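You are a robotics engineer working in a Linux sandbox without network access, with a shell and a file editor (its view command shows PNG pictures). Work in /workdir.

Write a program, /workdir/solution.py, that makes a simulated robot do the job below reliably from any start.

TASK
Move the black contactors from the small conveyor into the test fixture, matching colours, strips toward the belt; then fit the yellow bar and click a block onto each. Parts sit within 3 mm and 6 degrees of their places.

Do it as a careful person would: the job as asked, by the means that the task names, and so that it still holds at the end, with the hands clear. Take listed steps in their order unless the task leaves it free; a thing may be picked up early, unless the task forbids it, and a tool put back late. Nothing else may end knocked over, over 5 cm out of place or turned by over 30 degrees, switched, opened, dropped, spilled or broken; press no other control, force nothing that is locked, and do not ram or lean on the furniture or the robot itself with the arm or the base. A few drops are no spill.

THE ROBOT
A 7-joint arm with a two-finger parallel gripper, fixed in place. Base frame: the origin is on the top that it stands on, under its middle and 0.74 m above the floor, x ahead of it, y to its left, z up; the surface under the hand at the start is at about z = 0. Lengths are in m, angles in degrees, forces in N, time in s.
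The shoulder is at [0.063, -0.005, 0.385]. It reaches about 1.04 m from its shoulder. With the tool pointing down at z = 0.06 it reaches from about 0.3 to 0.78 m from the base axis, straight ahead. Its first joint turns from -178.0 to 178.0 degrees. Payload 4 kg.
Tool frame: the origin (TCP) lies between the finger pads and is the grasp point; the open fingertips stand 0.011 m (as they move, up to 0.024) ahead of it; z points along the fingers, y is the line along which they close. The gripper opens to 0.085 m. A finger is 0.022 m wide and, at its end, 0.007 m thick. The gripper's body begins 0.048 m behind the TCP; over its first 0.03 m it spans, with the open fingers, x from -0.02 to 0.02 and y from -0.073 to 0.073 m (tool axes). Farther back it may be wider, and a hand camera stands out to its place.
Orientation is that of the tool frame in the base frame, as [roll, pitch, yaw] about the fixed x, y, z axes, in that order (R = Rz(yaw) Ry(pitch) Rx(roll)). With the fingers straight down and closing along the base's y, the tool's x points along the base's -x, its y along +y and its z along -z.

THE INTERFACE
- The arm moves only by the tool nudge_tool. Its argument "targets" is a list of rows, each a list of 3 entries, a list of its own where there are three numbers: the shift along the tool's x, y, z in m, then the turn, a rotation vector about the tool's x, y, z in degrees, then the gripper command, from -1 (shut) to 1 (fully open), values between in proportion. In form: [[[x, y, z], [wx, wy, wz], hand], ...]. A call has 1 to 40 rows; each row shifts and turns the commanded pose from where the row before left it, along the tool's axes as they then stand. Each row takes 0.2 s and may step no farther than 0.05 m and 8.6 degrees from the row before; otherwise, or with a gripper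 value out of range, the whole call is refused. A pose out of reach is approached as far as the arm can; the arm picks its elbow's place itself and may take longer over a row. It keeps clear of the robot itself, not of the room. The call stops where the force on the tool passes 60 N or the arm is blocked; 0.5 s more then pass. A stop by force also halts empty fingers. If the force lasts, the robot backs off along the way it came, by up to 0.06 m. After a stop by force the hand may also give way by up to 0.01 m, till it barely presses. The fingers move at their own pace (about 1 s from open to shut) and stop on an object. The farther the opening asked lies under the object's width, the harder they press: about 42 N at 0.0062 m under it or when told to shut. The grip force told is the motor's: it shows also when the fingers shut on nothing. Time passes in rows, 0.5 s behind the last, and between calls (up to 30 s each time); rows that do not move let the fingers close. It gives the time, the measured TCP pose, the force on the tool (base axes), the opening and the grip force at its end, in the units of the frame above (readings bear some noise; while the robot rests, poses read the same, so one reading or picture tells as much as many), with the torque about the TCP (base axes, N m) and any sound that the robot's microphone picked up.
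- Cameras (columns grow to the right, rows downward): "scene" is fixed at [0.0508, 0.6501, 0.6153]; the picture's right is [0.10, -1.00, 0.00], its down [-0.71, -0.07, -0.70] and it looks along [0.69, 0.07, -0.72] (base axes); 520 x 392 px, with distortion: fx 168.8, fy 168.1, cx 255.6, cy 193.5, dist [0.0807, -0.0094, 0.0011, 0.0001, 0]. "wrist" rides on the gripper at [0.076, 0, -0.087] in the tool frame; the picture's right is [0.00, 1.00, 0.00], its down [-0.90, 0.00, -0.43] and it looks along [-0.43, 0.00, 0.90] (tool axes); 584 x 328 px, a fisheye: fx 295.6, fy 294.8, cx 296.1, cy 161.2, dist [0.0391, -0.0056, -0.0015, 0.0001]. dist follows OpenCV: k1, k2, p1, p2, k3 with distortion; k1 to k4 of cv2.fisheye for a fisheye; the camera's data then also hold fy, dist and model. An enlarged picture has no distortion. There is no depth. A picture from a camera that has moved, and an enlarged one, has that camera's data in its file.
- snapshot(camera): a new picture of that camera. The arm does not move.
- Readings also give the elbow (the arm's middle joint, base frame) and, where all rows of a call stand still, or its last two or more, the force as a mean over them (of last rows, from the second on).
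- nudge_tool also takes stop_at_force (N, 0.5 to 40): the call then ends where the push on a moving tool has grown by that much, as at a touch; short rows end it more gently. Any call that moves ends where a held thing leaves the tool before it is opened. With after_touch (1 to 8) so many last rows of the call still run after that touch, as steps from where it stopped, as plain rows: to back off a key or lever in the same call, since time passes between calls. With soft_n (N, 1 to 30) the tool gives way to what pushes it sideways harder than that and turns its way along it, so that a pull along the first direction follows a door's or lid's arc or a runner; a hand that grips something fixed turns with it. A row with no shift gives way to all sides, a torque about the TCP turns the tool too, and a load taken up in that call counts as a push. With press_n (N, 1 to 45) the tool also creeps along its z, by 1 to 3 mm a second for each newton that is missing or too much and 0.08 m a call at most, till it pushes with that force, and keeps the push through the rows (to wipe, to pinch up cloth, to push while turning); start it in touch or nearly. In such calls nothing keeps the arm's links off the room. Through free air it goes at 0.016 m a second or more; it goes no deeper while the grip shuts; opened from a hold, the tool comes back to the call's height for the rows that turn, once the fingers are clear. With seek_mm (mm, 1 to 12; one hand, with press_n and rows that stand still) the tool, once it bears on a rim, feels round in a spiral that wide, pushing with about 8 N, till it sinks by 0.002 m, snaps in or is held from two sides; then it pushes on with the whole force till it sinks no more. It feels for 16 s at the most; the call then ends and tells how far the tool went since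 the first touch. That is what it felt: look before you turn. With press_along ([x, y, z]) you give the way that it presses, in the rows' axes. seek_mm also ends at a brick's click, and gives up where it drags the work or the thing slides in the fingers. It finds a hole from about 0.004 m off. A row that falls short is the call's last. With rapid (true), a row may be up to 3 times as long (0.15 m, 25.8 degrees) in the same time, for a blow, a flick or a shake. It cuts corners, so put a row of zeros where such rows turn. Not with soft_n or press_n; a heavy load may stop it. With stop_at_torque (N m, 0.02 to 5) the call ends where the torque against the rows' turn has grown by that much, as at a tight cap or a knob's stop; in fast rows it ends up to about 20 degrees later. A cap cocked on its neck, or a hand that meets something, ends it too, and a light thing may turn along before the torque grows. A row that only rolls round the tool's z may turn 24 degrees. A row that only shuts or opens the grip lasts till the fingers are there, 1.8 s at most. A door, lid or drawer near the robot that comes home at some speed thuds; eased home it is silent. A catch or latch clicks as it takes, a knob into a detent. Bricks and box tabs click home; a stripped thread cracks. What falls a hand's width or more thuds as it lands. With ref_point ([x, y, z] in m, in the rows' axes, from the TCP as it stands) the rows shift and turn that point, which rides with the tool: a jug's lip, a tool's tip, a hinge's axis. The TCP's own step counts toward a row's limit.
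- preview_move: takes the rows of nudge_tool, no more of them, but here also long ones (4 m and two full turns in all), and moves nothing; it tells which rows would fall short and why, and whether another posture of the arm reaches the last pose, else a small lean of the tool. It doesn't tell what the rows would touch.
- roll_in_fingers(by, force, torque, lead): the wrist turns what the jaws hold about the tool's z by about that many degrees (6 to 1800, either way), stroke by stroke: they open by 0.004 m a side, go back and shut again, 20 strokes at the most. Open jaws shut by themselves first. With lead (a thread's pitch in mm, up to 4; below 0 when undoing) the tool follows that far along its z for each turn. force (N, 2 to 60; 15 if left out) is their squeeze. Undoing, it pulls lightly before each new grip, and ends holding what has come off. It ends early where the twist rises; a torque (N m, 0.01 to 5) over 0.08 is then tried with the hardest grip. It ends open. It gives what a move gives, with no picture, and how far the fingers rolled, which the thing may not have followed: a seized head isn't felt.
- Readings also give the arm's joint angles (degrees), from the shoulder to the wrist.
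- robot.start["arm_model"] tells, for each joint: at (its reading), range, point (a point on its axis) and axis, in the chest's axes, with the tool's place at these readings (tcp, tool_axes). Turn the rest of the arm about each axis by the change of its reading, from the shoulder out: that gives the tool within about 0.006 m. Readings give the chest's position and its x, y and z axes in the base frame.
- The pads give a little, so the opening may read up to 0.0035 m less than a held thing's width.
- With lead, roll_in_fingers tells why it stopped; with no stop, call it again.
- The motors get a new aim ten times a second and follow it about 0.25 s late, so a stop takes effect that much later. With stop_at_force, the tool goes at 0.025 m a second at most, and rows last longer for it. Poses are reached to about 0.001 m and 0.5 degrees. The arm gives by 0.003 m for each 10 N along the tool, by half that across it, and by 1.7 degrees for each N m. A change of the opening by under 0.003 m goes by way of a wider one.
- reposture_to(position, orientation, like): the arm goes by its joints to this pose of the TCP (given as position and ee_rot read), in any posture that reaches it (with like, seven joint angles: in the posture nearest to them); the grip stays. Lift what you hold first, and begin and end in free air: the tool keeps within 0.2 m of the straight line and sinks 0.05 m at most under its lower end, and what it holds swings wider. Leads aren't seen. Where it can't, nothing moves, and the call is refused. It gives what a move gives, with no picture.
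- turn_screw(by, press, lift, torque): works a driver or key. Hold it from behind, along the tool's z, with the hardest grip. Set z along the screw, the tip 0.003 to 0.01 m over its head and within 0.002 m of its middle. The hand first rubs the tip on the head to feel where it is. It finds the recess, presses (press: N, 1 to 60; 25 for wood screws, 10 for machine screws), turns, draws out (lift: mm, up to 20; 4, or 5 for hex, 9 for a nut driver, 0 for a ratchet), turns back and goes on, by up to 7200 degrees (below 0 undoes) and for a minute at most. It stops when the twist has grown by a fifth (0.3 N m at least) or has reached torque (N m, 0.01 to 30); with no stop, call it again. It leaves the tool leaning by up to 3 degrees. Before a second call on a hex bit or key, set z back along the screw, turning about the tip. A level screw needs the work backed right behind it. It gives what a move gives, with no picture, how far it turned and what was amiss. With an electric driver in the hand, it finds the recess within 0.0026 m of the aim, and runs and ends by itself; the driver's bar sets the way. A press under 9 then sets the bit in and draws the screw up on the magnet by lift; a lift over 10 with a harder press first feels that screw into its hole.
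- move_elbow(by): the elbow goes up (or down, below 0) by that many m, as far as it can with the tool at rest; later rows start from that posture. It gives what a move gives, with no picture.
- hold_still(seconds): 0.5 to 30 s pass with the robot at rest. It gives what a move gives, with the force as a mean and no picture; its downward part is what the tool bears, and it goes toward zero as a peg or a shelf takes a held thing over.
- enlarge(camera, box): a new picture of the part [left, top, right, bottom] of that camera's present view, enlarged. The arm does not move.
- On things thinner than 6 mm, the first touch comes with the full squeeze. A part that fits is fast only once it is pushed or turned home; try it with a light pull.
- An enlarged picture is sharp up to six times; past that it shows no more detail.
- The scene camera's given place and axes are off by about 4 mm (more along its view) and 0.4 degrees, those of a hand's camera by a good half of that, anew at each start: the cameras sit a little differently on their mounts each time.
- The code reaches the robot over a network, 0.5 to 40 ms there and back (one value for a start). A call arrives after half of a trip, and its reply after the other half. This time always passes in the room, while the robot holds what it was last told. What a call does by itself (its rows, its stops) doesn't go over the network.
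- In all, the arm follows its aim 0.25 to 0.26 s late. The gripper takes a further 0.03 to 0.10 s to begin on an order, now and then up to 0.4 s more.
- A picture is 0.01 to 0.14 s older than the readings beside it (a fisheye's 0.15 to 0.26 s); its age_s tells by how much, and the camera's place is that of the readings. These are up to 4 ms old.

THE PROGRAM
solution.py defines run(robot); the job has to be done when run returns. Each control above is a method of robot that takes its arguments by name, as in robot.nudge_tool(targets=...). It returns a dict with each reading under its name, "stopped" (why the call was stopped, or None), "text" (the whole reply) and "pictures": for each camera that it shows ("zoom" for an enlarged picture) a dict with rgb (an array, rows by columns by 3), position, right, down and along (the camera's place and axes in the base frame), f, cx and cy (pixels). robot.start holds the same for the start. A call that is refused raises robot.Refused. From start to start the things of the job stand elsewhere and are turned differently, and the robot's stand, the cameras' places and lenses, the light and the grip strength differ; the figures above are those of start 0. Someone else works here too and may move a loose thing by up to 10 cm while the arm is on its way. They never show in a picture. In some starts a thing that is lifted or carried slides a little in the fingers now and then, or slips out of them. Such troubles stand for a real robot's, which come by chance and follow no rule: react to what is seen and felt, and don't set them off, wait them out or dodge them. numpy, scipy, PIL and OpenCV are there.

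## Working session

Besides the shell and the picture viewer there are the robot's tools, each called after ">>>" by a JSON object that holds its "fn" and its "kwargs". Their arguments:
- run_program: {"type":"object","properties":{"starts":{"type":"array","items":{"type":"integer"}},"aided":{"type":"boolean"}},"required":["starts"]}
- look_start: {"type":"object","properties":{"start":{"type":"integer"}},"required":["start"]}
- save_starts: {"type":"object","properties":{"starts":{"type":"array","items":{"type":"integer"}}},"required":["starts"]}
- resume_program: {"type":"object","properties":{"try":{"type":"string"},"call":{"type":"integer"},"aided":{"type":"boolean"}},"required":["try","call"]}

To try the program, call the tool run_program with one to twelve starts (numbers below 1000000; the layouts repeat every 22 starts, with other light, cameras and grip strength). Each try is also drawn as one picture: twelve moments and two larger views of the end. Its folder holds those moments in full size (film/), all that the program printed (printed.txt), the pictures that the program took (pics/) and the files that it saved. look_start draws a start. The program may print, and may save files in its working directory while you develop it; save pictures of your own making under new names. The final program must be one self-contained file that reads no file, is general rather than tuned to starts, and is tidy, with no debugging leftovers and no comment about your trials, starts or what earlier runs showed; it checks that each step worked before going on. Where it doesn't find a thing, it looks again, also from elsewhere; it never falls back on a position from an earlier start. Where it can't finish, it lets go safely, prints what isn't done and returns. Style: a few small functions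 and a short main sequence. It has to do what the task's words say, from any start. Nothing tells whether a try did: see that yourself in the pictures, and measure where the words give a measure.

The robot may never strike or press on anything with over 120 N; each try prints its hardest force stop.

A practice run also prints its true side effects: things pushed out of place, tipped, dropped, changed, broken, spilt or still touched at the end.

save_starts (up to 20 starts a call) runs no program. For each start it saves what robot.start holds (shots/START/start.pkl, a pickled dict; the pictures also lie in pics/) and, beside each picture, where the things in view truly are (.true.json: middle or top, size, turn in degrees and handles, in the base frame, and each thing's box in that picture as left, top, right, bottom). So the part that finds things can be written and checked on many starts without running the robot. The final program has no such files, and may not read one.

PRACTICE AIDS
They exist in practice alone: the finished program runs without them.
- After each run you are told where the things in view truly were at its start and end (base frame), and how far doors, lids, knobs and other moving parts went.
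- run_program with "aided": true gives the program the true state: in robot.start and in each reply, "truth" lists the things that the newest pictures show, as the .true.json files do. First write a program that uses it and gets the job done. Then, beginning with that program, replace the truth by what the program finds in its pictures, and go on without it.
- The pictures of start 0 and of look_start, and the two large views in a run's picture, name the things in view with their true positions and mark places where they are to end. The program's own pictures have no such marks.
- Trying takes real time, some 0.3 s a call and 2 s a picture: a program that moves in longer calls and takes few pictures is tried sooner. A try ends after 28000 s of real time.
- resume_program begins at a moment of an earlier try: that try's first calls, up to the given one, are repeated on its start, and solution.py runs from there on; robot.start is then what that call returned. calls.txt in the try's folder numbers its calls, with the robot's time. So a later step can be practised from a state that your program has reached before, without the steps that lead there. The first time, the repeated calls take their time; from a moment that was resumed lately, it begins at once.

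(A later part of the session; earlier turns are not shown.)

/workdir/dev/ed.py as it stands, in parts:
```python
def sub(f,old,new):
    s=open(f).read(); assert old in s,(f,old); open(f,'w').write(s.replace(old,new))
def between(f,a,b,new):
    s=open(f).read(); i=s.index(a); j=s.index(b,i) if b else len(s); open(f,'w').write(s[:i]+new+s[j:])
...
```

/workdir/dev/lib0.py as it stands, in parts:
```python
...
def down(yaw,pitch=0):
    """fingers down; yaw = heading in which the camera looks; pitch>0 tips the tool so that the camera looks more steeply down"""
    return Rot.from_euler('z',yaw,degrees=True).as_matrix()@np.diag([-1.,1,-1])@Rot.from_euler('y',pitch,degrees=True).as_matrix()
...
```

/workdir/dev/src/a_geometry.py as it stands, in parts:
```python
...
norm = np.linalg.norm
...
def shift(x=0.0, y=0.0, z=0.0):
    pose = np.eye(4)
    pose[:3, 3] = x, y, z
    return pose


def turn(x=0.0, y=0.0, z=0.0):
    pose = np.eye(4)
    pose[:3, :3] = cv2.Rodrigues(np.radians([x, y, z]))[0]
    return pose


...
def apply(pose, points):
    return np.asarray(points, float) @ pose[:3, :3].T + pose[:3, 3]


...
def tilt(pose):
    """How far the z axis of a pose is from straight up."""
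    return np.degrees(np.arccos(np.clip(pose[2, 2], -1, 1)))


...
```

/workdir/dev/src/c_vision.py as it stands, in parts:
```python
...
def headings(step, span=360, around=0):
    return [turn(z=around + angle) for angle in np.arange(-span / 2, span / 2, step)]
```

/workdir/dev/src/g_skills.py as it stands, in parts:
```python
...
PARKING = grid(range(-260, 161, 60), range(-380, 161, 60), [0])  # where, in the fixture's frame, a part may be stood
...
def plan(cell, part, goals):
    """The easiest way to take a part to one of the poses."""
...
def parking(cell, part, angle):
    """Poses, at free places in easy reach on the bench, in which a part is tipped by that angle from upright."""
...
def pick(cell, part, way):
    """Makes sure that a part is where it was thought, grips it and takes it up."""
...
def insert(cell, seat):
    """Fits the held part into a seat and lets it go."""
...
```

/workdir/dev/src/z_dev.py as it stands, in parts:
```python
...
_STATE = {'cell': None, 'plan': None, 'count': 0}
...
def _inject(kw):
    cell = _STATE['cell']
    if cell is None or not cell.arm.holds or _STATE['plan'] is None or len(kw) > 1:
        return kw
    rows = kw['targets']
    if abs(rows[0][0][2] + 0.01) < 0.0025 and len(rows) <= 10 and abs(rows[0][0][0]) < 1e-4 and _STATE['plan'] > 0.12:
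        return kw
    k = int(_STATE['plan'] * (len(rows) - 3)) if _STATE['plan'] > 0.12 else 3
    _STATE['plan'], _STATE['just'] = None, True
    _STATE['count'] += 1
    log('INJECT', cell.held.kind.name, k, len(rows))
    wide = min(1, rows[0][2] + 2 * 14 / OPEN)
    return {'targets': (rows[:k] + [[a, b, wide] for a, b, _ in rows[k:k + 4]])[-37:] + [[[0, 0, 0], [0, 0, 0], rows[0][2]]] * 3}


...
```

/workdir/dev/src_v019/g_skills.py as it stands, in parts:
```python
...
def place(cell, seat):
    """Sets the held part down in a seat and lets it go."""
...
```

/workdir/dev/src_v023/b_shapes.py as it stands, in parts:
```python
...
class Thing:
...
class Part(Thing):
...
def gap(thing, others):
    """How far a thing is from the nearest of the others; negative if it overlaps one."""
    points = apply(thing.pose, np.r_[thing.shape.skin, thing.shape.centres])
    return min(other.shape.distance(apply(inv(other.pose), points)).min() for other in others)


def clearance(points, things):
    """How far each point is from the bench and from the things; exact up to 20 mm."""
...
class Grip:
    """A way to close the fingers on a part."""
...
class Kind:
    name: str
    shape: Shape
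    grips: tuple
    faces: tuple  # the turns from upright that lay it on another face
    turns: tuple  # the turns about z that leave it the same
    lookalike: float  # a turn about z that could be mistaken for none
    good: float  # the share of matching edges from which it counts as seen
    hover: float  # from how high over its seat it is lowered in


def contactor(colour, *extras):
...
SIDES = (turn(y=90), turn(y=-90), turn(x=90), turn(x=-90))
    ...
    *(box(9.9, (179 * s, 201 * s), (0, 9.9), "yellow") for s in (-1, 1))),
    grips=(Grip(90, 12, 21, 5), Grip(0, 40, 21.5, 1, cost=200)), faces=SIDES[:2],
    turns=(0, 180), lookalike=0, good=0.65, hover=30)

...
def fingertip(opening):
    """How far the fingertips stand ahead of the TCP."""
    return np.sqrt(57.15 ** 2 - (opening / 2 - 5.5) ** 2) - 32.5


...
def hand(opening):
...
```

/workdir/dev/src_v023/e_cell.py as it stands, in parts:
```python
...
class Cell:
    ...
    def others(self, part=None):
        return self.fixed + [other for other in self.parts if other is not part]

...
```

```bash
cd /workdir; python3 dev/rec.py 026_start73 | cut -c1-220 | head -80
```

```text
== 026_start73
c62 INJECT red 15 19
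c63 !! a part slipped out of the fingers 
   true [(mini [-0 0 41] 0)]
   c69 [-0 0 58] 3 F q0.73 g-3 d2 t0/5.5
   c75 [-2 2 41] 3 N q0.76 g-3 d2 t0/4.5
   c75 plan blue cost 0 w58/70 lean 0>0 to <0.0 -140.0 10.0 gap 57.60
c169 INJECT bar 6 14
c170 !! a part slipped out of the fingers 
   true [(clam [-70 5 12] 122)]
   c176 [-123 42 58] 3 F q0.90 g-0 d0 t122/119.7
   c182 [-70 5 12] 3 N q0.86 g-0 d0 t122/119.7
   c182 plan bar cost 255 w40/46 lean 5>25 to <-260.0 -20.0 9.9 gap 45.00
c188 !! the fingers did not get hold of a bar 
   c191 plan bar cost 255 w40/46 lean 5>25 to <-260.0 -20.0 9.9 gap 45.70
c197 !! the fingers did not get hold of a bar 
   c200 plan bar cost 255 w40/46 lean 5>25 to <-260.0 -20.0 9.9 gap 45.70
c206 !! the fingers did not get hold of a bar 
   c209 plan bar cost 255 w40/46 lean 5>25 to <-260.0 -20.0 9.9 gap 45.70
c215 !! the fingers did not get hold of a bar 
   c218 plan bar cost 255 w40/46 lean 5>25 to <-260.0 -20.0 9.9 gap 45.10
c224 !! the fingers did not get hold of a bar 
   c227 plan bar cost 255 w40/46 lean 5>25 to <-260.0 -20.0 9.9 gap 45.70
c233 !! the fingers did not get hold of a bar 
   c236 plan bar cost 255 w40/46 lean 5>25 to <-260.0 -20.0 9.9 gap 45.70
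c242 !! the fingers did not get hold of a bar 
   c245 plan bar cost 255 w40/46 lean 5>25 to <-260.0 -20.0 9.9 gap 45.30
c251 !! the fingers did not get hold of a bar 
   c254 plan bar cost 255 w40/46 lean 5>25 to <-260.0 -20.0 9.9 gap 45.40
c260 !! the fingers did not get hold of a bar 
   c263 plan bar cost 255 w40/46 lean 5>25 to <-260.0 -20.0 9.9 gap 45.70
c269 !! the fingers did not get hold of a bar 
```

```bash
cd /workdir; grep -n -E '^c(20[0-9]|21[0-9]|22[0-9]) ' runs/026_start68/log.txt | cut -c1-250; sed -n 203,225p runs/026_start68/joints.txt | cut -c1-250; K=2 python3 dev/rec.py 026_start66 | cut -c1-200 | tail -60
```

```text
117:c200 t971   hover <-1.5 0.2 10.0 | 0.3 -0.0 0.1> 
118:c202 t976     ! nudge_tool stopped in row 8: the force on the tool changed by as much as was aske snap [0.4844, 0.0737, 0.0997] 0.03 [-1.3, -0.5, 0.7] 
119:c202 t976   down <-0.5 0.0 0.6 | 0.2 0.1 0.1> [-1.3, -0.5, 0.7] snap 27.80 stopped in row 8: the force on the tool changed by 
120:c204 t984   plan block 76.44 36 42 25.00 -26.51 25.00 104.49 <-0.0 -70.0 67.0 | -0.0 -0.0 180.0> 
121:c206 t993    refine block 0.78 <223.5 38.0 0.0 | -0.0 -0.0 -34.9>  [o050] TRUE-EST [ 0.5  0.  -0.3] dyaw -0.1 tilt 0/0.0
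122:c209 t998   gripped 36.00 <0.2 -1.0 -0.1 | 0.3 -0.1 0.2> 
123:c210 t1002 INJECT block 36 40 
124:c211 t1013     ! nudge_tool stopped in row 32: the arm was blocked; the commanded pose is now the  pop [0.4964, 0.0719, 0.1056] 0.04 [-1.5, -1.1, 3.6] 
125:c211 t1013 TROUBLE the arm was stopped: stopped in row 32: the arm was blocked; the commanded pose is now the measured one <496.4 71.9 105.6 | 65.7 141.2 -27.7> 
126:c214 t1029     ! nudge_tool stopped in row 12: the force on the tool changed by as much as was ask None [0.2286, 0.0349, 0.0326] 0.04 [-0.5, 0.2, 1.6] 
127:c214 t1029   set down <-2.0 0.6 0.1 | 0.3 -0.1 -0.4> 
128:c219 t1039    refine block 0.68 <221.4 39.9 0.0 | -0.0 -0.0 -35.3>  [o051] TRUE-EST [-0.4  0.1 -0.3] dyaw 0.3 tilt 0/0.0
129:c219 t1041   plan block 76.43 36 42 25.00 -26.98 25.00 104.49 <-0.0 -70.0 67.0 | -0.0 -0.0 180.0> 
130:c221 t1048    refine block 0.78 <221.1 40.4 0.0 | -0.0 -0.0 -35.2>  [o052] TRUE-EST [-0.1 -0.4 -0.3] dyaw 0.2 tilt 0/0.0
131:c224 t1053   gripped 35.90 <0.2 -2.1 -0.4 | 0.2 -0.1 0.0> 
132:c228 t1071   in hand block 0.80 <-0.8 -0.4 0.5 | -0.0 -0.0 0.1>  [o053] TRUE-EST [-0.5  0.8  0.4] dyaw 0.1 tilt 0/0.3
133:c229 t1074   hover <0.4 -0.4 13.9 | -0.1 0.1 0.2> 
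318 nudge_tool 1187.4 [0.5604, 0.1455, 0.1603] [179.9, 0.2, 164.8] [-4.3, 50.0, -35.6, 88.7, 34.2, 52.4, 121.9] 0.0269 [-0.1, 0.3, 0.6]
320 nudge_tool 1219.9 [0.5293, 0.1973, 0.167] [-179.6, 0.2, 45.1] [19.2, 42.8, -5.3, 91.2, 4.5, 46.5, 18.9] 0.0269 [-0.1, 0.8, 0.7]
322 nudge_tool 1225.6 [0.5289, 0.1995, 0.1676] [-179.9, -0.2, -74.7] [40.0, 44.4, 27.9, 92.6, -25.3, 49.3, -76.8] 0.0269 [-0.3, 0.4, -0.4]
324 nudge_tool 1234.3 [0.5283, 0.1997, 0.1673] [-179.9, 0.0, 164.6] [1.7, 48.6, -36.6, 90.8, 34.4, 52.4, 114.1] 0.0269 [-0.2, 0.2, -0.5]
326 nudge_tool 1265.2 [0.6997, 0.2814, 0.2732] [172.4, -18.8, 46.6] [18.9, 46.0, -9.8, 66.0, 9.6, 48.4, 15.8] 0.0269 [-0.1, 0.6, -0.5]
328 nudge_tool 1270.9 [0.7001, 0.2797, 0.2755] [-160.3, 3.0, -74.5] [32.4, 45.9, 18.5, 66.2, -18.2, 50.3, -87.2] 0.0269 [-0.7, 0.2, 0.0]
330 nudge_tool 1279.6 [0.7005, 0.2802, 0.2735] [167.2, 15.3, 163.1] [7.4, 50.8, -36.0, 64.5, 35.6, 54.2, 120.5] 0.0269 [-0.8, 0.0, 0.4]
332 nudge_tool 1316.4 [0.7638, 0.3807, 0.1505] [170.6, -28.7, 47.5] [25.3, 63.2, -7.2, 57.3, 11.4, 30.0, 9.9] 0.0269 [-0.3, 0.4, -0.3]
334 nudge_tool 1322.1 [0.7616, 0.3834, 0.1492] [-150.7, 6.6, -73.1] [36.0, 63.3, 18.0, 58.3, -28.0, 31.6, -86.5] 0.0269 [-0.5, 0.6, 0.6]
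336 nudge_tool 1330.9 [0.7645, 0.3815, 0.1496] [158.5, 21.2, 161.1] [16.4, 67.0, -31.2, 56.2, 45.7, 36.1, 111.2] 0.0269 [0.5, 0.4, 0.5]
338 nudge_tool 1367.0 [0.7008, 0.2991, 0.1162] [176.6, -9.5, 45.4] [20.7, 64.3, -10.6, 54.7, 12.0, 51.8, 14.0] 0.0269 [0.5, -0.4, -0.8]
340 nudge_tool 1372.8 [0.7019, 0.2991, 0.1188] [-170.1, 1.5, -74.9] [31.0, 63.9, 15.4, 54.9, -17.1, 52.9, -91.1] 0.0269 [-1.5, 0.2, -0.8]
342 nudge_tool 1381.6 [0.7016, 0.299, 0.1166] [173.6, 7.5, 164.4] [12.9, 68.2, -33.2, 53.4, 37.0, 56.9, 121.7] 0.0269 [-0.3, -0.8, 0.6]
344 nudge_tool 1412.0 [0.7823, 0.3785, 0.1344] [170.5, -28.7, 47.5] [24.1, 66.8, -8.8, 52.4, 12.9, 31.4, 10.4] 0.0269 [0.2, -0.6, -0.4]
346 nudge_tool 1417.8 [0.7844, 0.3801, 0.135] [-150.5, 6.1, -73.3] [33.8, 66.9, 16.5, 52.2, -24.5, 33.3, -89.0] 0.0269 [0.7, 0.7, -0.3]
348 nudge_tool 1426.5 [0.7834, 0.3794, 0.1346] [158.9, 21.6, 160.8] [17.1, 70.2, -30.6, 50.8, 44.4, 37.4, 114.0] 0.0269 [-0.3, 0.2, -0.4]
350 nudge_tool 1461.0 [0.7338, 0.0931, 0.283] [173.9, -8.3, 45.8] [0.5, 50.7, -18.0, 53.4, 15.4, 67.5, 29.8] 0.0269 [0.1, 0.2, -0.2]
352 nudge_tool 1466.8 [0.7335, 0.0941, 0.2834] [-170.2, -1.3, -75.1] [10.4, 49.5, 6.2, 53.4, -5.3, 67.5, -80.1] 0.0269 [0.0, 0.1, 0.0]
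354 nudge_tool 1475.5 [0.7332, 0.0955, 0.2849] [176.1, 8.9, 164.4] [-6.9, 55.3, -41.7, 51.8, 36.3, 73.1, 139.3] 0.0269 [0.6, -0.7, 0.1]
356 nudge_tool 1512.1 [0.6912, 0.0512, 0.1625] [166.7, -15.2, 47.0] [-2.0, 47.1, -10.8, 88.3, 17.3, 25.9, 26.9] 0.0269 [-0.1, -0.8, 0.1]
358 nudge_tool 1518.1 [0.7081, 0.0517, 0.1671] [-170.2, -1.7, -75.1] [13.6, 52.9, 18.6, 71.1, -20.1, 49.0, -66.2] 0.0269 [0.6, 0.1, -0.4]
360 nudge_tool 1526.6 [0.7223, 0.0536, 0.1686] [-180.0, 0.2, 150.0] [-5.5, 64.6, -30.2, 48.2, 28.6, 72.7, 132.4] 0.0269 [-0.1, -0.3, -0.2]
362 nudge_tool 1553.9 [0.7989, 0.1549, 0.1679] [168.8, -16.5, 46.6] [8.1, 60.8, -9.4, 54.7, 11.4, 45.2, 27.1] 0.0269 [-0.6, -0.2, -1.0]
   true [(mini [124 35 95] 9)]
   c108 [-0 1 58] 3 F q0.45 g-5 d79 t0/127.1
   c114 [-2 2 2] 3 N q0.44 g-4 d85 t0/91.4
   (+7) c156 [124 35 94] 3 N q0.75 g-0 d1 t9/9.3
   c156 plan red cost 31 w58/64 lean 11>5 to <-0.0 -0.0 10.0 gap 57.50
c162 !! a part slipped out of the fingers 
   true [(mini [131 44 91] 0)]
   c168 [124 35 58] 3 F q0.80 g-1 d1 t0/0.5
   c174 [131 43 90] 3 N q0.78 g-1 d1 t0/1.8
   c174 plan red cost 2 w58/70 lean 2>0 to <-0.0 -0.0 10.0 gap 57.70
c195 INJECT red 21 40
c196 !! a part slipped out of the fingers 
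   c199 refine red 0.47  [6.5 0.1 0.5] dyaw -0.2 tilt 0/0.0
   true [(mini [-1 -0 41] 0) (mini [59 15 71] 42)]
   c208 [42 19 58] 3 F q0.77 g2 d2 t42/40.0
   c214 [59 15 69] 3 N q0.74 g2 d1 t42/41.4
   true [(mini [-1 -0 41] 0)]
   (+2) c226 [1 2 42] 3 N q0.69 g-4 d3 t0/6.5
   c226 plan red cost 51 w58/70 lean 16>25 to <0.0 -70.0 10.0 gap 57.70
c247 !! a part slipped out of the fingers 
   true [(mini [8 7 52] 23)]
   c259 [-1 2 58] 3 F q0.62 g-1 d1 t23/23.3
   c265 [8 7 51] 3 N q0.78 g-1 d1 t23/22.9
   c265 plan red cost 27 w58/70 lean 17>10 to <-0.0 -0.0 10.0 gap 57.80
c301 !! a part slipped out of the fingers 
   true [(clam [-145 -28 13] 0)]
   c307 [-144 -27 58] 3 F q0.85 g25 d2 t0/0.8
   c313 [-145 -29 11] 3 N q0.82 g25 d1 t0/0.5
   c313 plan bar cost 56 w12/18 lean 0>0 to <-22.2 0.0 55.0 gap 10.80
c319 INJECT bar 7 15
c320 !! a part slipped out of the fingers 
   true [(clam [-83 -4 14] 178) (auxi [-96 -215 12] 0)]
   c326 [-145 -29 58] 3 F q0.74 g-3 d44 t178/82.3
   c332 [-75 -46 24] 3 N q0.75 g-4 d22 t178/90.1
   c332 plan bar cost 290 w40/52 lean 50>40 to <-260.0 -20.0 0.0
   c335 refine bar 0.58  [ 8.4 -1.6 -8.3] dyaw 88.7 tilt 178/90.
c335 !! a bar is not where it was 
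   true [(clam [-83 -4 14] 178) (auxi [-96 -215 12] 0)]
   c342 [-91 -23 58] 3 F q0.65 g-2 d78 t0/91.9
   c348 [-75 -85 25] 3 N q0.73 g-2 d74 t178/90.5
   c348 plan bar cost 291 w40/52 lean 51>40 to <-260.0 -20.0 0.0
   c351 refine bar 0.55  [ 5.9 76.3 -9.7] dyaw 77.3 tilt 178/90.
c351 !! a bar is not where it was 
   true [(clam [-83 -4 14] 178) (auxi [-96 -215 12] 0)]
   c358 [-90 -77 58] 3 F q0.66 g-3 d18 t178/91.5
   c364 [-76 11 21] 3 N q0.76 g-3 d18 t178/91.5
   c364 plan bar cost 202 w40/52 lean 2>0 to <-260.0 -20.0 9.9
c366 !! a bar has shifted 
   c369 plan bar cost 202 w40/52 lean 2>0 to <-260.0 -20.0 9.9 gap 30.80
c376 !! the fingers did not get hold of a bar 
   c379 plan bar cost 202 w40/52 lean 2>0 to <-260.0 -20.0 9.9
c381 !! a bar has shifted 
   c384 plan bar cost 202 w40/52 lean 2>0 to <-260.0 -20.0 9.9
c386 !! a bar has shifted 
   c389 plan bar cost 202 w40/52 lean 2>0 to <-260.0 -20.0 9.9
c391 !! a bar has shifted 
   c394 plan bar cost 202 w40/52 lean 2>0 to <-260.0 -20.0 9.9 gap 30.90
c401 !! the fingers did not get hold of a bar 
   c404 plan bar cost 202 w40/52 lean 2>0 to <-260.0 -20.0 9.9 gap 30.20
c411 !! the fingers did not get hold of a bar 
```

```bash
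cd /workdir; grep -n -E '^c(169|17[0-9]|18[0-9]|19[0-9]) ' runs/026_start73/log.txt | cut -c1-260; cat dev/m.py | head -30; for r in runs/02[0-6]_*; do n=$(grep -c 'TROUBLE a part slipped' $r/log.txt 2>/dev/null); i=$(grep -c INJECT $r/log.txt 2>/dev/null); echo -n "$(basename $r):$n/$i "; done
```

```text
100:c169 t675 INJECT bar 6 14 
101:c170 t679 TROUBLE a part slipped out of the fingers <268.4 532.7 137.1 | 127.4 127.0 -0.4> 
102:c176 t700    UNKNOWN [('clam', [-70.0, 5.0, 12.0], 122)] window [-123.0, 42.0, 58.0] 3 
103:c176 t748    sighting 230 bar 0.90 <230.7 544.1 17.8 | 3.6 -119.7 4.3> -0.38  [o038] TRUE-EST [ 0.1 -0.1  0.4] dyaw 2.4 tilt 122/119.7
104:c176 t748    sighting 230 bar 0.89 <230.7 544.1 17.7 | 3.2 -118.8 4.6> 0.73  [o039] TRUE-EST [ 0.1 -0.   0.3] dyaw 3.3 tilt 122/118.8
105:c182 t789    UNKNOWN [('clam', [-70.0, 5.0, 12.0], 122)] window [-70.0, 5.0, 12.0] 3 
106:c182 t837    sighting 90 bar 0.86 <230.7 544.1 17.8 | 3.6 -119.7 4.3> -0.38  [o040] TRUE-EST [ 0.1 -0.1  0.4] dyaw 2.4 tilt 122/119.7
107:c182 t837    sighting 90 bar 0.75 <222.3 533.7 13.4 | -3.8 67.3 3.0> -0.99  [o041] TRUE-EST [-13.7   8.3  -6.1] dyaw 3.0 tilt 122/67.4
108:c182 t885   plan bar 255.01 40 46 5.02 -72.86 25.00 73.93 <-260.0 -20.0 9.9 | 127.3 0.0 127.3> 
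109:c184 t917    refine bar 0.83 <230.4 543.9 17.8 | 3.8 -119.7 4.5>  [o042] TRUE-EST [0.3 0.2 0.4] dyaw 2.2 tilt 122/119.7
110:c186 t921     ! nudge_tool stopped in row 9: the force on the tool changed by as much as was aske None [0.2079, 0.5428, 0.0397] 0.04 [-0.5, -1.1, 1.4] 
111:c186 t921   gripped 45.00 <-1.2 -0.1 -8.1 | -0.1 0.0 0.2> 
112:c188 t924 TROUBLE the fingers did not get hold of a bar <203.1 542.6 91.8 | 178.3 7.7 7.6> 
113:c191 t932    refine bar 0.85 <230.6 544.5 17.8 | 3.8 -119.7 4.4>  [o043] TRUE-EST [0.1 0.6 0.4] dyaw 2.3 tilt 122/119.7
114:c191 t955   plan bar 255.01 40 46 5.02 -72.72 25.00 73.93 <-260.0 -20.0 9.9 | 127.3 0.0 127.3> 
115:c193 t976    refine bar 0.83 <231.0 544.8 17.8 | 3.7 -119.7 4.4>  [o044] TRUE-EST [-0.3  0.2  0.4] dyaw 2.3 tilt 122/119.7
116:c195 t979     ! nudge_tool stopped in row 9: the force on the tool changed by as much as was aske None [0.2113, 0.5454, 0.0417] 0.05 [-1.1, -1.3, 0.3] 
117:c195 t979   gripped 45.70 <2.0 -1.5 -9.8 | 0.1 0.1 0.2> 
118:c197 t982 TROUBLE the fingers did not get hold of a bar <204.4 546.1 90.6 | 178.4 7.1 7.7> 
import sys
from PIL import Image, ImageDraw
out,cols,scale=sys.argv[1],int(sys.argv[2]),float(sys.argv[3])
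ims=[]
for f in sys.argv[4:]:
    im=Image.open(f).convert('RGB')
    if scale!=1: im=im.resize((int(im.width*scale),int(im.height*scale)),Image.LANCZOS)
    ImageDraw.Draw(im).text((3,3),f[-34:],fill=(255,0,255)); ims.append(im)
w=max(i.width for i in ims);h=max(i.height for i in ims)
M=Image.new('RGB',(w*cols,h*((len(ims)+cols-1)//cols)))
for k,im in enumerate(ims): M.paste(im,((k%cols)*w,(k//cols)*h))
M.save(out)
020_start1:1/0 020_start13:0/0 020_start17:0/0 020_start2:0/0 020_start4:0/0 020_start9:1/0 021_start10:1/2 021_start11:3/3 021_start12:5/3 021_start13:1/1 021_start14:4/4 021_start4:3/3 022_start26:0/0 022_start32:3/0 022_start33:0/0 022_start34:0/0 022_start35:0/0 022_start36:0/0 022_start44:0/0 022_start47:0/0 023_start32:0/0 023_start44:0/0 023_start45:0/0 023_start46:1/0 023_start49:0/0 023_start50:1/0 023_start51:2/0 023_start52:0/0 024_start44:0/0 024_start50:0/0 024_start53:0/0 024_start54:0/0 024_start55:0/0 024_start56:0/0 024_start57:0/0 024_start58:0/0 025_start88:/ 025_start89:/ 026_start66:6/3 026_start68:3/4 026_start69:3/3 026_start71:0/0 026_start73:2/2 026_start75:1/1 
```

```bash
cd /workdir; python3 dev/m.py dev/a.png 2 0.8 runs/026_start73/o040.jpg runs/026_start73/o042.jpg runs/026_start66/o0{62,64}.jpg 2>&1; grep -n -E '^c(326|332|335|358|364|366|369|37[0-6]) ' runs/026_start66/log.txt | cut -c1-230
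```

```text
186:c326 t2580    UNKNOWN [('clam', [-83.0, -4.0, 14.0], 178), ('auxi', [-96.0, -215.0, 12.0], 0)] window [-145.0, -29.0, 58.0] 3 
187:c326 t2611    sighting 230 bar 0.74 <202.8 491.9 22.2 | -2.1 82.2 -0.9> -2.79  [o084] TRUE-EST [-8.1 41.9 -9.8] dyaw 15.0 tilt 178/82.3
188:c326 t2611    sighting 230 bar 0.73 <202.5 509.8 21.7 | -2.2 87.7 -1.1> -5.54  [o085] TRUE-EST [-7.9 24.1 -8.2] dyaw 42.9 tilt 178/87.7
189:c332 t2651    UNKNOWN [('clam', [-83.0, -4.0, 14.0], 178), ('auxi', [-96.0, -215.0, 12.0], 0)] window [-75.0, -46.0, 24.0] 3 
190:c332 t2676    sighting 90 bar 0.75 <211.8 515.7 22.3 | -1.2 -90.1 2.3> -4.50  [o086] TRUE-EST [ 7.6 18.4 -8.3] dyaw 88.8 tilt 178/90.1
191:c332 t2676    sighting 90 bar 0.74 <202.0 512.4 22.8 | 129.6 3.1 123.2> -4.82  [o087] TRUE-EST [-7.3 21.5 -8.1] dyaw -36.4 tilt 178/92.9
192:c332 t2683   plan bar 290.10 40 52 50.10 -101.62 40.00 -70.55 <-260.0 -20.0 0.0 | -0.0 -0.0 -0.0> 
193:c335 t2720    refine bar 0.58 <211.0 535.8 22.3 | -1.2 -90.1 2.4>  [o088] TRUE-EST [ 8.4 -1.6 -8.3] dyaw 88.7 tilt 178/90.1
194:c335 t2720 TROUBLE a bar is not where it was <127.4 518.1 73.3 | 161.4 2.9 75.4> 
204:c358 t2893    UNKNOWN [('clam', [-83.0, -4.0, 14.0], 178), ('auxi', [-96.0, -215.0, 12.0], 0)] window [-90.0, -77.0, 58.0] 3 
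205:c358 t2924    sighting 230 bar 0.66 <201.6 549.2 21.2 | -2.1 91.5 -1.1> -2.89  [o094] TRUE-EST [ -7.  -15.3  -6.9] dyaw -52.6 tilt 178/91.5
206:c358 t2924    sighting 230 bar 0.63 <201.9 521.5 22.6 | -2.4 91.8 -1.4> -3.99  [o095] TRUE-EST [-7.3 12.4 -8.2] dyaw -52.6 tilt 178/91.8
207:c364 t2966    UNKNOWN [('clam', [-83.0, -4.0, 14.0], 178), ('auxi', [-96.0, -215.0, 12.0], 0)] window [-76.0, 11.0, 21.0] 3 
208:c364 t3010    sighting 90 bar 0.76 <201.6 549.2 21.2 | -2.1 91.5 -1.1> -2.89  [o096] TRUE-EST [ -7.  -15.3  -6.9] dyaw -52.6 tilt 178/91.5
209:c364 t3010    sighting 90 bar 0.74 <201.6 535.1 21.9 | -2.3 93.3 -1.3> -5.08  [o097] TRUE-EST [-7.  -1.3 -7.1] dyaw -32.9 tilt 178/93.4
210:c364 t3031   plan bar 202.48 40 52 2.48 -72.37 0.00 84.33 <-260.0 -20.0 9.9 | 127.3 0.0 -127.3> 
211:c366 t3056    refine bar 0.71 <202.4 598.6 21.2 | -1.9 91.5 -1.3>  [o098] TRUE-EST [ -7.8 -64.7  -6.9] dyaw -52.4 tilt 178/91.5
212:c366 t3056 TROUBLE a bar has shifted <224.1 553.4 101.4 | 177.6 1.1 -2.1> 
213:c369 t3064    refine bar 0.76 <201.8 568.0 21.2 | -2.1 91.5 -1.0>  [o099] TRUE-EST [ -7.2 -34.2  -6.9] dyaw -52.7 tilt 178/91.5
214:c369 t3083   plan bar 202.48 40 52 2.48 -72.81 0.00 84.33 <-260.0 -20.0 9.9 | 127.3 0.0 -127.3> 
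215:c371 t3102    refine bar 0.73 <202.0 568.3 21.2 | -1.9 91.5 -1.2>  [o100] TRUE-EST [ -7.4 -34.4  -6.9] dyaw -52.5 tilt 178/91.5
216:c374 t3108   gripped 30.80 <0.5 -0.1 -0.1 | -0.0 0.0 -0.3> 
217:c376 t3111 TROUBLE the fingers did not get hold of a bar <227.9 572.3 102.8 | 178.1 0.5 -2.3> 
```

View /workdir/dev/a.png

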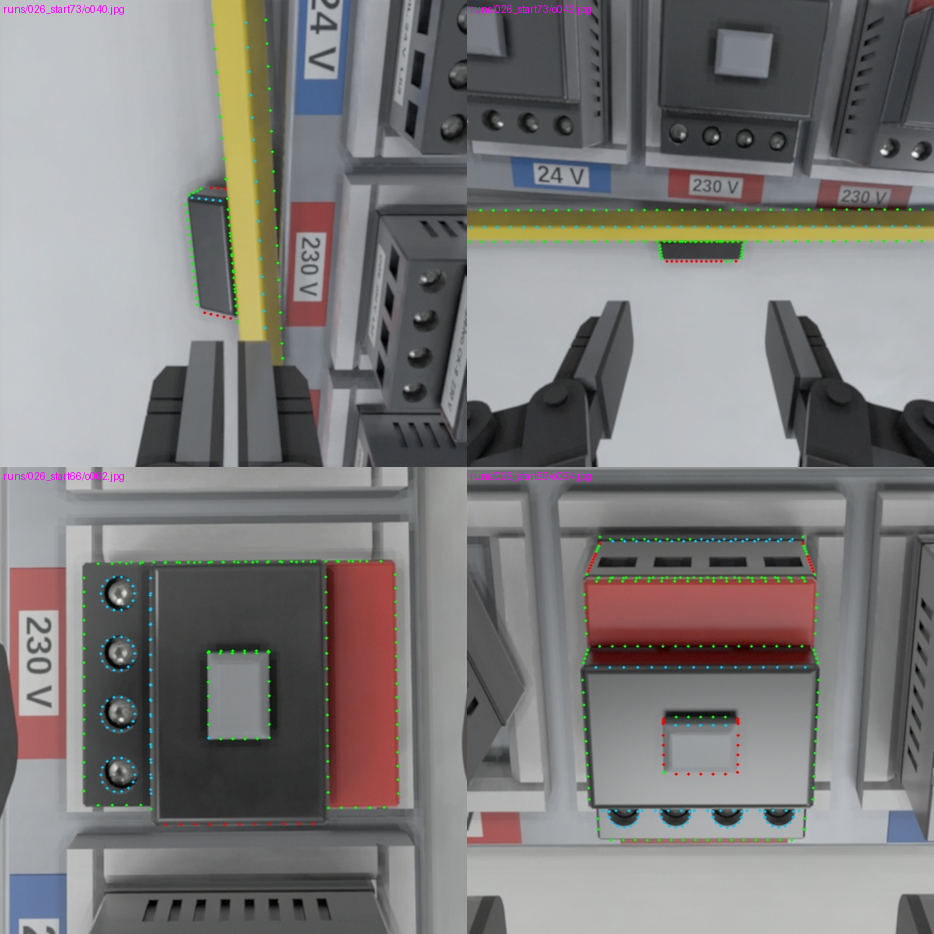

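```bash
cd /workdir; grep -E '^(209|210|211|225|226|227) ' runs/026_start68/joints.txt | cut -c1-200; sed -n 1,12p runs/026_start68/calls.txt | cut -c1-200;  grep -E '^ *(210|211)[ :.]' runs/026_start68/calls.txt | cut -c1-600; cat dev/ed.py; cat dev/t44.py | head -40
```

```text
209 nudge_tool 619.1 [0.2306, 0.0342, 0.0325] [-179.8, 25.1, -35.1] [-12.8, 56.4, -4.9, 136.5, -34.8, 12.0, 9.6] 0.036 [-0.1, 0.1, -0.3]
210 nudge_tool 621.6 [0.2504, 0.0193, 0.0853] [-179.7, 25.1, -35.1] [-7.1, 45.4, 5.5, 134.3, -31.4, 27.3, 8.0] 0.036 [0.7, -0.2, -0.1]
211 nudge_tool 628.7 [0.4964, 0.0719, 0.1056] [-170.4, 28.2, 132.5] [35.2, 48.3, 8.7, 109.7, 44.0, 34.2, 61.4] 0.0362 [-1.5, -1.1, 3.6]
225 nudge_tool 664.4 [0.2494, 0.0224, 0.0849] [-179.8, 25.1, -35.2] [-2.8, 45.7, 10.5, 134.6, -37.8, 29.2, 14.2] 0.0359 [-0.7, 0.7, -0.5]
226 nudge_tool 673.0 [0.5294, 0.1309, 0.1221] [179.9, 25.2, 134.9] [35.9, 44.9, 7.7, 108.7, 44.8, 27.3, 63.9] 0.0359 [0.1, 0.2, -0.2]
227 nudge_tool 674.0 [0.5294, 0.1309, 0.1222] [179.9, 25.2, 134.9] [35.9, 44.9, 7.7, 108.7, 44.7, 27.3, 64.0] 0.0359 [-0.2, 0.3, -0.9]
1 0.1 s snapshot
2 9.2 s nudge_tool
3 9.2 s snapshot
4 13.1 s nudge_tool
5 13.2 s enlarge
6 17.3 s nudge_tool
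7 17.3 s enlarge
8 23.9 s nudge_tool
9 23.9 s enlarge
10 28.2 s nudge_tool
11 28.2 s enlarge
12 34.9 s nudge_tool
210 621.6 s nudge_tool
211 628.7 s nudge_tool
def sub(f,old,new):
    s=open(f).read(); assert old in s,(f,old); open(f,'w').write(s.replace(old,new))
def between(f,a,b,new):
    s=open(f).read(); i=s.index(a); j=s.index(b,i) if b else len(s); open(f,'w').write(s[:i]+new+s[j:])
A,B,C,D,E,F,G,Z=[f'/workdir/dev/src/{n}.py' for n in 'a_geometry b_shapes c_vision d_arm e_cell f_survey g_skills z_dev'.split()]
from D import *
def cellof(run):
    lines=open(f'/workdir/runs/{run}/log.txt').read().splitlines()
    l=[l for l in lines if re.search(r'^c\d+ t\d+ fixture',l)][-1]; g=[[float(x) for x in re.findall(r'-?\d+\.\d',p)] for p in l.split('<')[1:3]]
    P=[shift(*v[:3])@turn(*v[3:6]) for v in g]
    return P[0],(inv(NOM)@P[1] if norm(g[1][:3])>50 else P[1]),int(l.split()[0][1:]),lines
if __name__=='__main__':
  run='023_start44'; fx,M,_,_=cellof(run); fixed=[Thing(FIXTURE,fx),Thing(CONVEYOR,fx)]
  for c in (24,31,38):
    v=getview(run,c,M); centre=apply(fx,[130,150,BELT]); yaw=bearing(fx[:,0])
    att=[shift(z=BELT) @ heading for side in (0, 180) for heading in headings(6, 36, yaw + side)]
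    t=Part(RED,shift(419,705,60)@turn(z=177)); print(c,'true fit %.2f'%fit(t,[v],fixed))
    for sw in ((),fixed[1:]):
        ms=[Part(RED,p) for p in search(RED.shape,v,centre,80,att,1.2,4,seen_with=sw,clear_of=fixed)]
        print('   ',' | '.join('%s %.0f q%.2f'%(m.pose[:2,3].round(),bearing(m.pose[:,0]),fit(m,[v],fixed)) for m in ms))
```

```bash
cd /workdir; cat dev/src/g_skills.py | sed -n 1,125p; grep -n "log(" dev/src/f_survey.py dev/src/h_main.py | cut -c1-200
```

```text
# ---------------------------------------------------------------- handling

SQUEEZE = 9  # how much narrower than a part the fingers are told to close
RELEASE = 6  # how much wider than a part the fingers open to let it go
# Ways to fit the hand into a tight spot: their cost, the fingers' play round the part, a sideways and an upward shift.
SQUEEZES = ((0, 12, 0, 0), (15, 6, 0, 0), (25, 6, 0, 3), (30, 6, 6, 0), (30, 6, -6, 0), (50, 6, 11, 2), (50, 6, -11, 2))
PARKING = grid(range(-260, 161, 60), range(-380, 161, 60), [0])  # where, in the fixture's frame, a part may be stood


@dataclass
class Plan:
    cost: float
    width: float = 0
    opening: float = 0
    grasp: np.ndarray = None  # the tool's pose in the part's frame
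    goal: np.ndarray = None  # the pose that the part is taken to


def grasps(kind):
    """The ways to grip a part, each with the tool's pose in its frame."""
    for grip, side, lean in itertools.product(kind.grips, (0, 180), range(-180, 180, 5)):
        yield grip, (shift(z=grip.pivot) @ turn(z=grip.closing + side) @ turn(y=lean) @ DOWN
                     @ shift(z=grip.depth - fingertip(grip.width)))


def effort(pose, near):
    """How awkward it is for the arm to work at a pose and to get there from one near it."""
    lean = tilt(pose @ DOWN)
    return lean + strain(pose) + strain(near) if lean < 51 else np.inf


def crowding(room):
    return 8 * max(0, 7 - room) if room > 1 else np.inf


def plan(cell, part, goals):
    """The easiest way to take a part to one of the poses."""
    options = []
    for index, (grip, grasp) in enumerate(grasps(part.kind)):
        cost = grip.cost + effort(part.pose @ grasp, part.pose @ grasp @ shift(z=-BACK))
        for goal, spin in itertools.product(goals, part.kind.turns if cost < np.inf else ()):
            goal = goal @ turn(z=spin)
            total = cost + effort(goal @ grasp, shift(z=BACK) @ goal @ grasp)
            options.append((total, index, grip.width, grasp, goal))
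    best, at_part = Plan(np.inf), {}
    for cost, index, width, plain, goal in sorted(options, key=lambda option: option[0]):
        for extra, play, aside, up in SQUEEZES:
            if cost + extra >= best.cost:
                break
            grasp = plain @ shift(aside, 0, -up)
            if (index, extra, aside) not in at_part:
                at_part[index, extra, aside] = crowding(room_to_pick(cell, part, grasp, width, width + play))
            total = cost + extra + at_part[index, extra, aside]
            if total < best.cost:
                total += crowding(cell.room(hand(width + RELEASE).skin, [goal @ grasp], part))
            if total < best.cost:
                best = Plan(total, width, width + play, grasp, goal)
    return best


def room_to_pick(cell, part, grasp, width, opening):
    """The clearance that the hand has while it takes a part out along its fingers."""
    pose = part.pose @ grasp
    room = cell.room(hand(opening).skin, [pose @ shift(z=fingertip(width) - fingertip(opening))], part)
    if room > 0:
        way_out = [pose @ shift(z=-back) for back in (15, 35, BACK)]
        room = min(room, cell.room(hand(opening).skin, way_out, part),
                   cell.room(apply(inv(grasp), part.shape.skin), way_out, part) + 7)
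    return room


def parking(cell, part, angle):
    """Poses, at free places in easy reach on the bench, in which a part is tipped by that angle from upright."""
    attitudes = [heading @ shift(z=-apply(face, part.shape.corners)[:, 2].min()) @ face
                 for face in (turn(), *part.kind.faces) if round(tilt(face)) == angle for heading in headings(90)]
    places = sorted((cell.fixture @ shift(*place) for place in PARKING), key=lambda place: abs(norm(place[:2, 3]) - 520))
    poses = (place @ attitude for place in places for attitude in attitudes)
    free = (pose for pose in poses if gap(Thing(part.shape, pose), cell.others()) > 40)
    return list(itertools.islice(free, 3 * len(attitudes)))


def detour(cell, part, goals):
    """The first move on a way to one of the goals that leads over the bench, where the part is righted
    by a quarter turn at a time."""
    for angle in (0, 90, 180):
        goals = [pose for pose in parking(cell, part, angle) if plan(cell, Part(part.kind, pose), goals).cost < np.inf]
        way = plan(cell, part, goals)
        if way.cost < np.inf:
            break
    return way


def pick(cell, part, way):
    """Makes sure that a part is where it was thought, grips it and takes it up."""
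    arm, before = cell.arm, part.pose
    log('  plan', part.kind.name, way.cost, way.width, way.opening, tilt(part.pose @ way.grasp @ DOWN), posture(part.pose @ way.grasp)[5], tilt(way.goal @ way.grasp @ DOWN), posture(way.goal @ way.grasp)[5], inv(cell.fixture) @ way.goal)
    arm.opening = way.opening
    cell.travel(part.pose @ way.grasp @ shift(z=-BACK))
    if not refine(cell, part):
        cell.lose(part)
        raise Trouble(f"a {part.kind.name} is not where it was")
    if apart(before, part.pose, part.shape.corners.clip(-30, 30)) > 5:
        raise Trouble(f"a {part.kind.name} has shifted")
    goal = part.pose @ way.grasp
    arm.move(goal @ shift(z=-40), rest=2)
    free = arm.slide((goal - arm.pose)[:3, 3], pace=5, rest=2, stop_at_force=8) or (inv(arm.pose) @ goal)[2, 3] < 3
    if free:
        arm.grip(way.width - SQUEEZE)
    log('  gripped', arm.gap, inv(goal) @ arm.pose)
    if abs(arm.gap - way.width) > 4 or not free:
        arm.grip(way.opening)
        arm.move(goal @ shift(z=-BACK))
        raise Trouble(f"the fingers did not get hold of a {part.kind.name}")
    miss = (inv(arm.pose) @ goal)[:3, 3]
    cell.held, cell.in_hand, arm.holds, arm.heard = part, shift(miss[0], 0, miss[2]) @ inv(way.grasp), arm.gap, ""
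    arm.move(arm.pose @ shift(z=-BACK), pace=12)


def measure_in_hand(cell):
    """Measures how the held part sits between the fingers."""
    arm = cell.arm
    part, pivot = Part(cell.held.kind, arm.pose @ cell.in_hand), arm.pose @ shift(z=12)
    view, others = look_closely(cell, part), cell.others(cell.held)
    for reach, swing in ((8, 10), (20, 40)):
dev/src/f_survey.py:18:        log('  row', fit(copy.copy(row), [view], []), row.pose)
dev/src/f_survey.py:26:        log('  fixture', quality, pose)
dev/src/f_survey.py:42:        log('fixture', quality, fixture, correction)
dev/src/f_survey.py:69:    log('   refine', part.kind.name, quality, pose, view=view, thing=Thing(part.shape, pose), others=others)
dev/src/f_survey.py:82:    log('   window', sorted(np.round(list(qualities.values()), 2).tolist())[::-1])
dev/src/f_survey.py:145:        log('   sighting', distance, kind.name, quality, part.pose, gap(part, others), view=views[0], thing=part, others=others)
dev/src/h_main.py:65:            log('TROUBLE', trouble, cell.arm.pose)
```

```bash
cd /workdir; cp -r dev/src dev/src_v026
cat > dev/e3.py <<'E'
import sys; sys.path.insert(0,'/workdir/dev')
from ed import *
H='/workdir/dev/src/h_main.py'
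sub(Z,"k = int(_STATE['plan'] * (len(rows) - 3)) if","k = min(33, int(_STATE['plan'] * (len(rows) - 3))) if")
sub(Z,"rows[k:k + 4]])[-37:] +","rows[k:k + 4]]) +")
# shapes
sub(B,"""    hover: float  # from how high over its seat it is lowered in
""","""    hover: float  # from how high over its seat it is lowered in
    topples: tuple = ()  # the turns from upright at which it falls on its side when let go
""")
sub(B,"""    grips=(Grip(90, 12, 21, 5), Grip(0, 40, 21.5, 1, cost=200)), faces=SIDES[:2],
    turns=(0, 180), lookalike=0, good=0.65, hover=30)""","""    grips=(Grip(90, 12, 21, 5), Grip(0, 40, 21.5, 1, cost=200), Grip(90, 12, 5, 4, cost=200)),
    faces=(*SIDES[:2], turn(y=180)), turns=(0, 180), lookalike=0, good=0.65, hover=30, topples=(turn(y=150), turn(y=-150)))""")
# planner
sub(G,'''    pose = part.pose @ grasp
    room = cell.room(hand(opening).skin, [pose @ shift(z=fingertip(width) - fingertip(opening))], part)
    if room > 0:''','''    pose, fingers = part.pose @ grasp, apply(shift(z=fingertip(width) - fingertip(opening)), hand(opening).skin)
    room = cell.room(fingers, [pose], part)
    if room > 0 and clearance(apply(pose, fingers), [part]).min() < min(room, 2.5):
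        return 0
    if room > 0:''')
between(G,"def parking(","def pick(",'''def parking(cell, part, faces):
    """Poses, at free places in easy reach on the bench, in which a part is turned from upright in one of those ways."""
    attitudes = [heading @ shift(z=-apply(face, part.shape.skin)[:, 2].min()) @ face for face in faces for heading in headings(90)]
    places = sorted((cell.fixture @ shift(*place) for place in PARKING), key=lambda place: abs(norm(place[:2, 3]) - 520))
    poses = (place @ attitude for place in places for attitude in attitudes)
    free = (pose for pose in poses if gap(Thing(part.shape, pose), cell.others()) > 40)
    return list(itertools.islice(free, 3 * len(attitudes)))


def detour(cell, part, goals):
    """The first move on a way to one of the goals that leads over the bench, where the part is righted
    by a quarter turn at a time."""
    for angle in (0, 90, 180):
        poses = parking(cell, part, [face for face in (turn(), *part.kind.faces) if round(tilt(face)) == angle])
        goals = [pose for pose in poses if plan(cell, Part(part.kind, pose), goals).cost < np.inf]
        way = plan(cell, part, goals)
        if way.cost < np.inf:
            return way
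    return plan(cell, part, parking(cell, part, part.kind.topples))


''')
E
python3 dev/e3.py; sed -n 125,200p dev/src/g_skills.py; sed -n 55,72p dev/src/f_survey.py; cat dev/D.py; cat dev/t38.py
```

```text
    part, pivot = Part(cell.held.kind, arm.pose @ cell.in_hand), arm.pose @ shift(z=12)
    view, others = look_closely(cell, part), cell.others(cell.held)
    for reach, swing in ((8, 10), (20, 40)):
        steps, pitches = range(-reach, reach + 1), [turn(y=pitch) for pitch in range(-swing, swing + 1, 2)]
        poses = search_near(part, [view], others, pivot, pitches, grid(steps, [0], steps), 0.7)
        quality, pose = best_fit(part.shape, [part.pose, *poses[:5]], [view], others, GRIPPED, pivot)
        log('  in hand', part.kind.name, quality, inv(pivot) @ pose @ inv(part.pose) @ pivot, view=view, thing=Thing(part.shape, pose), others=others)
        if quality > part.kind.good:
            cell.in_hand = inv(arm.pose) @ pose
            return
    raise Trouble(f"the {part.kind.name} is not seen between the fingers")


def press_in(cell, seat):
    """Lowers the held part until it bears, and feels for the way in if it stops short. Tells whether it is home."""
    arm = cell.arm

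    def height():
        return (arm.pose @ cell.in_hand - seat)[2, 3]

    def home():
        log('  down', inv(seat) @ arm.pose @ cell.in_hand, arm.reading['wrist_force'], arm.heard, arm.gap, str(arm.reading['stopped'])[:50])
        return "snap" in arm.heard if cell.held.kind is BLOCK else height() < 1.5

    arm.slide((0, 0, -height() - 14), pace=2.5, rest=0, stop_at_force=14)
    if home():
        return True
    arm.follow([], rest=3, press_n=15, seek_mm=4, press_along=(-arm.pose[2, :3]).tolist())
    return home()


def let_go(cell):
    """Opens the fingers and lifts the hand off the part."""
    arm = cell.arm
    cell.held.pose = arm.pose @ cell.in_hand
    cell.held = arm.holds = None
    arm.grip(arm.gap + RELEASE + 0.5)
    arm.move(shift(z=BACK) @ arm.pose, pace=15)


def set_down(cell, pose):
    """Stands the held part at a pose that needs no care, by lowering it until it bears."""
    part = cell.held
    cell.travel(shift(z=25) @ pose @ inv(cell.in_hand))
    cell.arm.slide((0, 0, -45), pace=2.5, rest=0, stop_at_force=6)
    log('  set down', inv(pose) @ cell.arm.pose @ cell.in_hand)
    let_go(cell)
    part.pose, part.in_doubt = pose, True


def insert(cell, seat):
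    """Fits the held part into a seat and lets it go."""
    arm, part = cell.arm, cell.held
    cell.travel(shift(z=part.kind.hover + 10) @ seat @ inv(cell.in_hand))
    for _ in range(3):
        measure_in_hand(cell)
        arm.align(shift(z=part.kind.hover) @ seat @ inv(cell.in_hand), part.shape.radius)
        log('  hover', inv(seat) @ arm.pose @ cell.in_hand)
        arm.slide((*(seat - arm.pose @ cell.in_hand)[:2, 3], 0), rest=0)
        if press_in(cell, seat):
            break
        arm.move(shift(z=part.kind.hover + 5) @ seat @ inv(cell.in_hand), pace=8)
    else:
        raise Trouble(f"a {part.kind.name} does not go into its place")
    let_go(cell)
    part.pose = seat
    if part.kind is BLOCK:
        cell.settle(part)
    else:
        part.in_doubt = not refine(cell, part)
        log('  placed', inv(seat) @ part.pose)


def look_closely(cell, part):
    """An enlarged picture of a part, or of the middle of a long one."""
    return cell.arm.look(apply(part.pose, part.shape.corners.clip(-90, 90)))


def refine(cell, part, span=12):
    """Measures a part that is about where it was thought, turned within the span. Tells whether it is there."""
    view, others, place = look_closely(cell, part), cell.others(part), part.pose[:3, 3]
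    attitudes = [heading @ shift(*-place[:2]) @ part.pose for heading in headings(max(2, span / 36), span)]
    poses = search(part.shape, view, place, max(12, part.shape.radius / 4), attitudes, 0.8, 2, seen_with=[view.hand, *others])
    poses += [part.pose, *(pose @ turn(z=part.kind.lookalike) for pose in poses)]
    quality, pose = best_fit(part.shape, poses, [view], others)
    log('   refine', part.kind.name, quality, pose, view=view, thing=Thing(part.shape, pose), others=others)
    if quality < part.kind.good * (0.85 if part in cell.parts and part.moved(pose) < 2 else 1):
        return False
    part.pose = pose
import glob,pickle,json,time,sys,os
from PIL import Image
for f in sorted(glob.glob('/workdir/dev/src/[a-y]_*.py')): exec(compile(open(f).read(),f,'exec'))
np.set_printoptions(precision=2,suppress=True,linewidth=160)
def L(f): return pickle.load(open(f,'rb'))
def tool(p):
    T=np.eye(4); T[:3,:3]=Rotation.from_euler('xyz',p['rot'],degrees=True).as_matrix(); T[:3,3]=np.array(p['tcp'])*1000; return T
def desc(T): return f"{np.round(T[:3,3],2)} yaw {bearing(T[:3,0]):.2f} tilt {np.degrees(np.arccos(np.clip(T[2,2],-1,1))):.1f}"
def overlay(view,things,others=(),sc=1,reach=1):
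    im=(255*(view.lens['rgb']/255)**0.65).astype(np.uint8); im=cv2.resize(im,None,fx=sc,fy=sc,interpolation=cv2.INTER_CUBIC)
    for t in things:
        P,A,O,S,E=measure(t,view,others,reach)
        for uv,o,s,e in zip(view.project(P)*sc+(sc-1)/2,O,S,E):
            col=((0,255,0) if s>0.3 and abs(o)<0.8 else (255,0,0)) if e>=1 else (0,200,255)
            cv2.circle(im,tuple(np.round(uv*16).astype(int)),20,col,-1,cv2.LINE_AA,4)
    return im
def sheet(ims,cols,out='/workdir/dev/a.png',size=None):
    if size: ims=[cv2.resize(i,(size,int(size*i.shape[0]/i.shape[1])),interpolation=cv2.INTER_AREA) for i in ims]
    h=max(i.shape[0] for i in ims);w=max(i.shape[1] for i in ims); M=np.zeros((h*((len(ims)+cols-1)//cols),w*cols,3),np.uint8)
    for k,i in enumerate(ims): M[k//cols*h:k//cols*h+i.shape[0],k%cols*w:k%cols*w+i.shape[1]]=i
    Image.fromarray(M).save(out)
def log(*a,**k): pass
def things(n):
    T={}
    for f in glob.glob(f'/workdir/shots/{n}/pics/*.true.json'):
        t=json.load(open(f))
        for x in (t if isinstance(t,list) else t.get('things',t)): T[(x['name'],tuple(x['centre']))]=x
    return list(T.values())
KINDS={'mini contactor':RED,'low volt contactor':BLUE,'clamping bar':BAR,'auxiliary block':BLOCK}
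def true_part(x):
    c=np.array(x['centre'])*1000; return Part(KINDS[x['name']],shift(c[0],c[1],x['foot_top_z'][0]*1000)@turn(z=x['yaw']+90))
def true_cell(n):
    class R: start=L(f'/workdir/shots/{n}/start.pkl')
    cell=Cell(R); T=things(n); az=np.mean([bearing(x['centre']) for x in T if 'contactor' in x['name']]); h=round((az-50)/45)*45
    cell.set_fixture(turn(z=h)@shift(289.4,537.7)); cell.parts=[true_part(x) for x in T if x['name'] in KINDS]; return cell
def readings(run):
    out={}
    for l in open(f'/workdir/runs/{run}/joints.txt'):
        c=int(l.split()[0]); g=re.findall(r'\[([^\]]*)\]',l); f=lambda s:[float(v) for v in s.split(',')]
        out[c]=(tool({'tcp':f(g[0]),'rot':f(g[1])}),float(l.split(']')[3].split()[0])*1000)
    return out
def pic(run,c):
    r=L(f'/workdir/runs/{run}/v{c:03d}.pkl'); return list(r['pictures'].values())[0],r.get('truth')
NOM=shift(76,0,-87)@turn(y=-25.43)@turn(z=90)
def getview(run,c,mount=np.eye(4)):
    R=readings(run); T,gap=R[max(k for k in R if k<c)]; return View(pic(run,c)[0],T@NOM@mount,Thing(hand(round(gap)),T))
import re
from D import *
for n in map(int,sys.argv[1:]):
    cell=true_cell(n); fx=cell.fixture
    # contactors seated, bar fitted
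    cs=[p for p in cell.parts if p.kind in (RED,BLUE)]
    for p,y in zip(cs,POCKETS): p.pose=fx@shift(0,y,FLOOR); cell.settle(p)
    bar=[p for p in cell.parts if p.kind is BAR][0]; bar.pose=fx@BAR_SEAT; cell.settle(bar)
    goals=[fx@shift(0,y,FLOOR)@BLOCK_SEAT for y in POCKETS]
    part=cell.parts[0]
    for name,pose in (('side',shift(-185,-250,14)@turn(z=20)@turn(y=90)),('inv',shift(-185,-250,24)@turn(z=20)@turn(x=180)),('gap',shift(62,-29,14)@turn(z=0)@turn(y=90)),('plate',shift(29,-197,24)@turn(z=10)@turn(y=90)),('top',shift(10,-99,89)@turn(z=45)@turn(x=155))):
        part.pose=fx@pose; out=[]
        for k in range(5):
            t0=time.time(); way=plan(cell,part,goals if tilt(part.pose)<50 else [])
            if way.cost<np.inf: out.append('seat'); break
            way=detour(cell,part,goals)
            if way.cost==np.inf: out.append('STUCK(%.0fs)'%(time.time()-t0)); break
            part.pose=way.goal; out.append('%s t%.0f c%.0f (%.0fs)'%(apply(inv(fx),part.middle)[:2].round(),tilt(part.pose),way.cost,time.time()-t0))
        print(n,name,' > '.join(out),flush=True)
```

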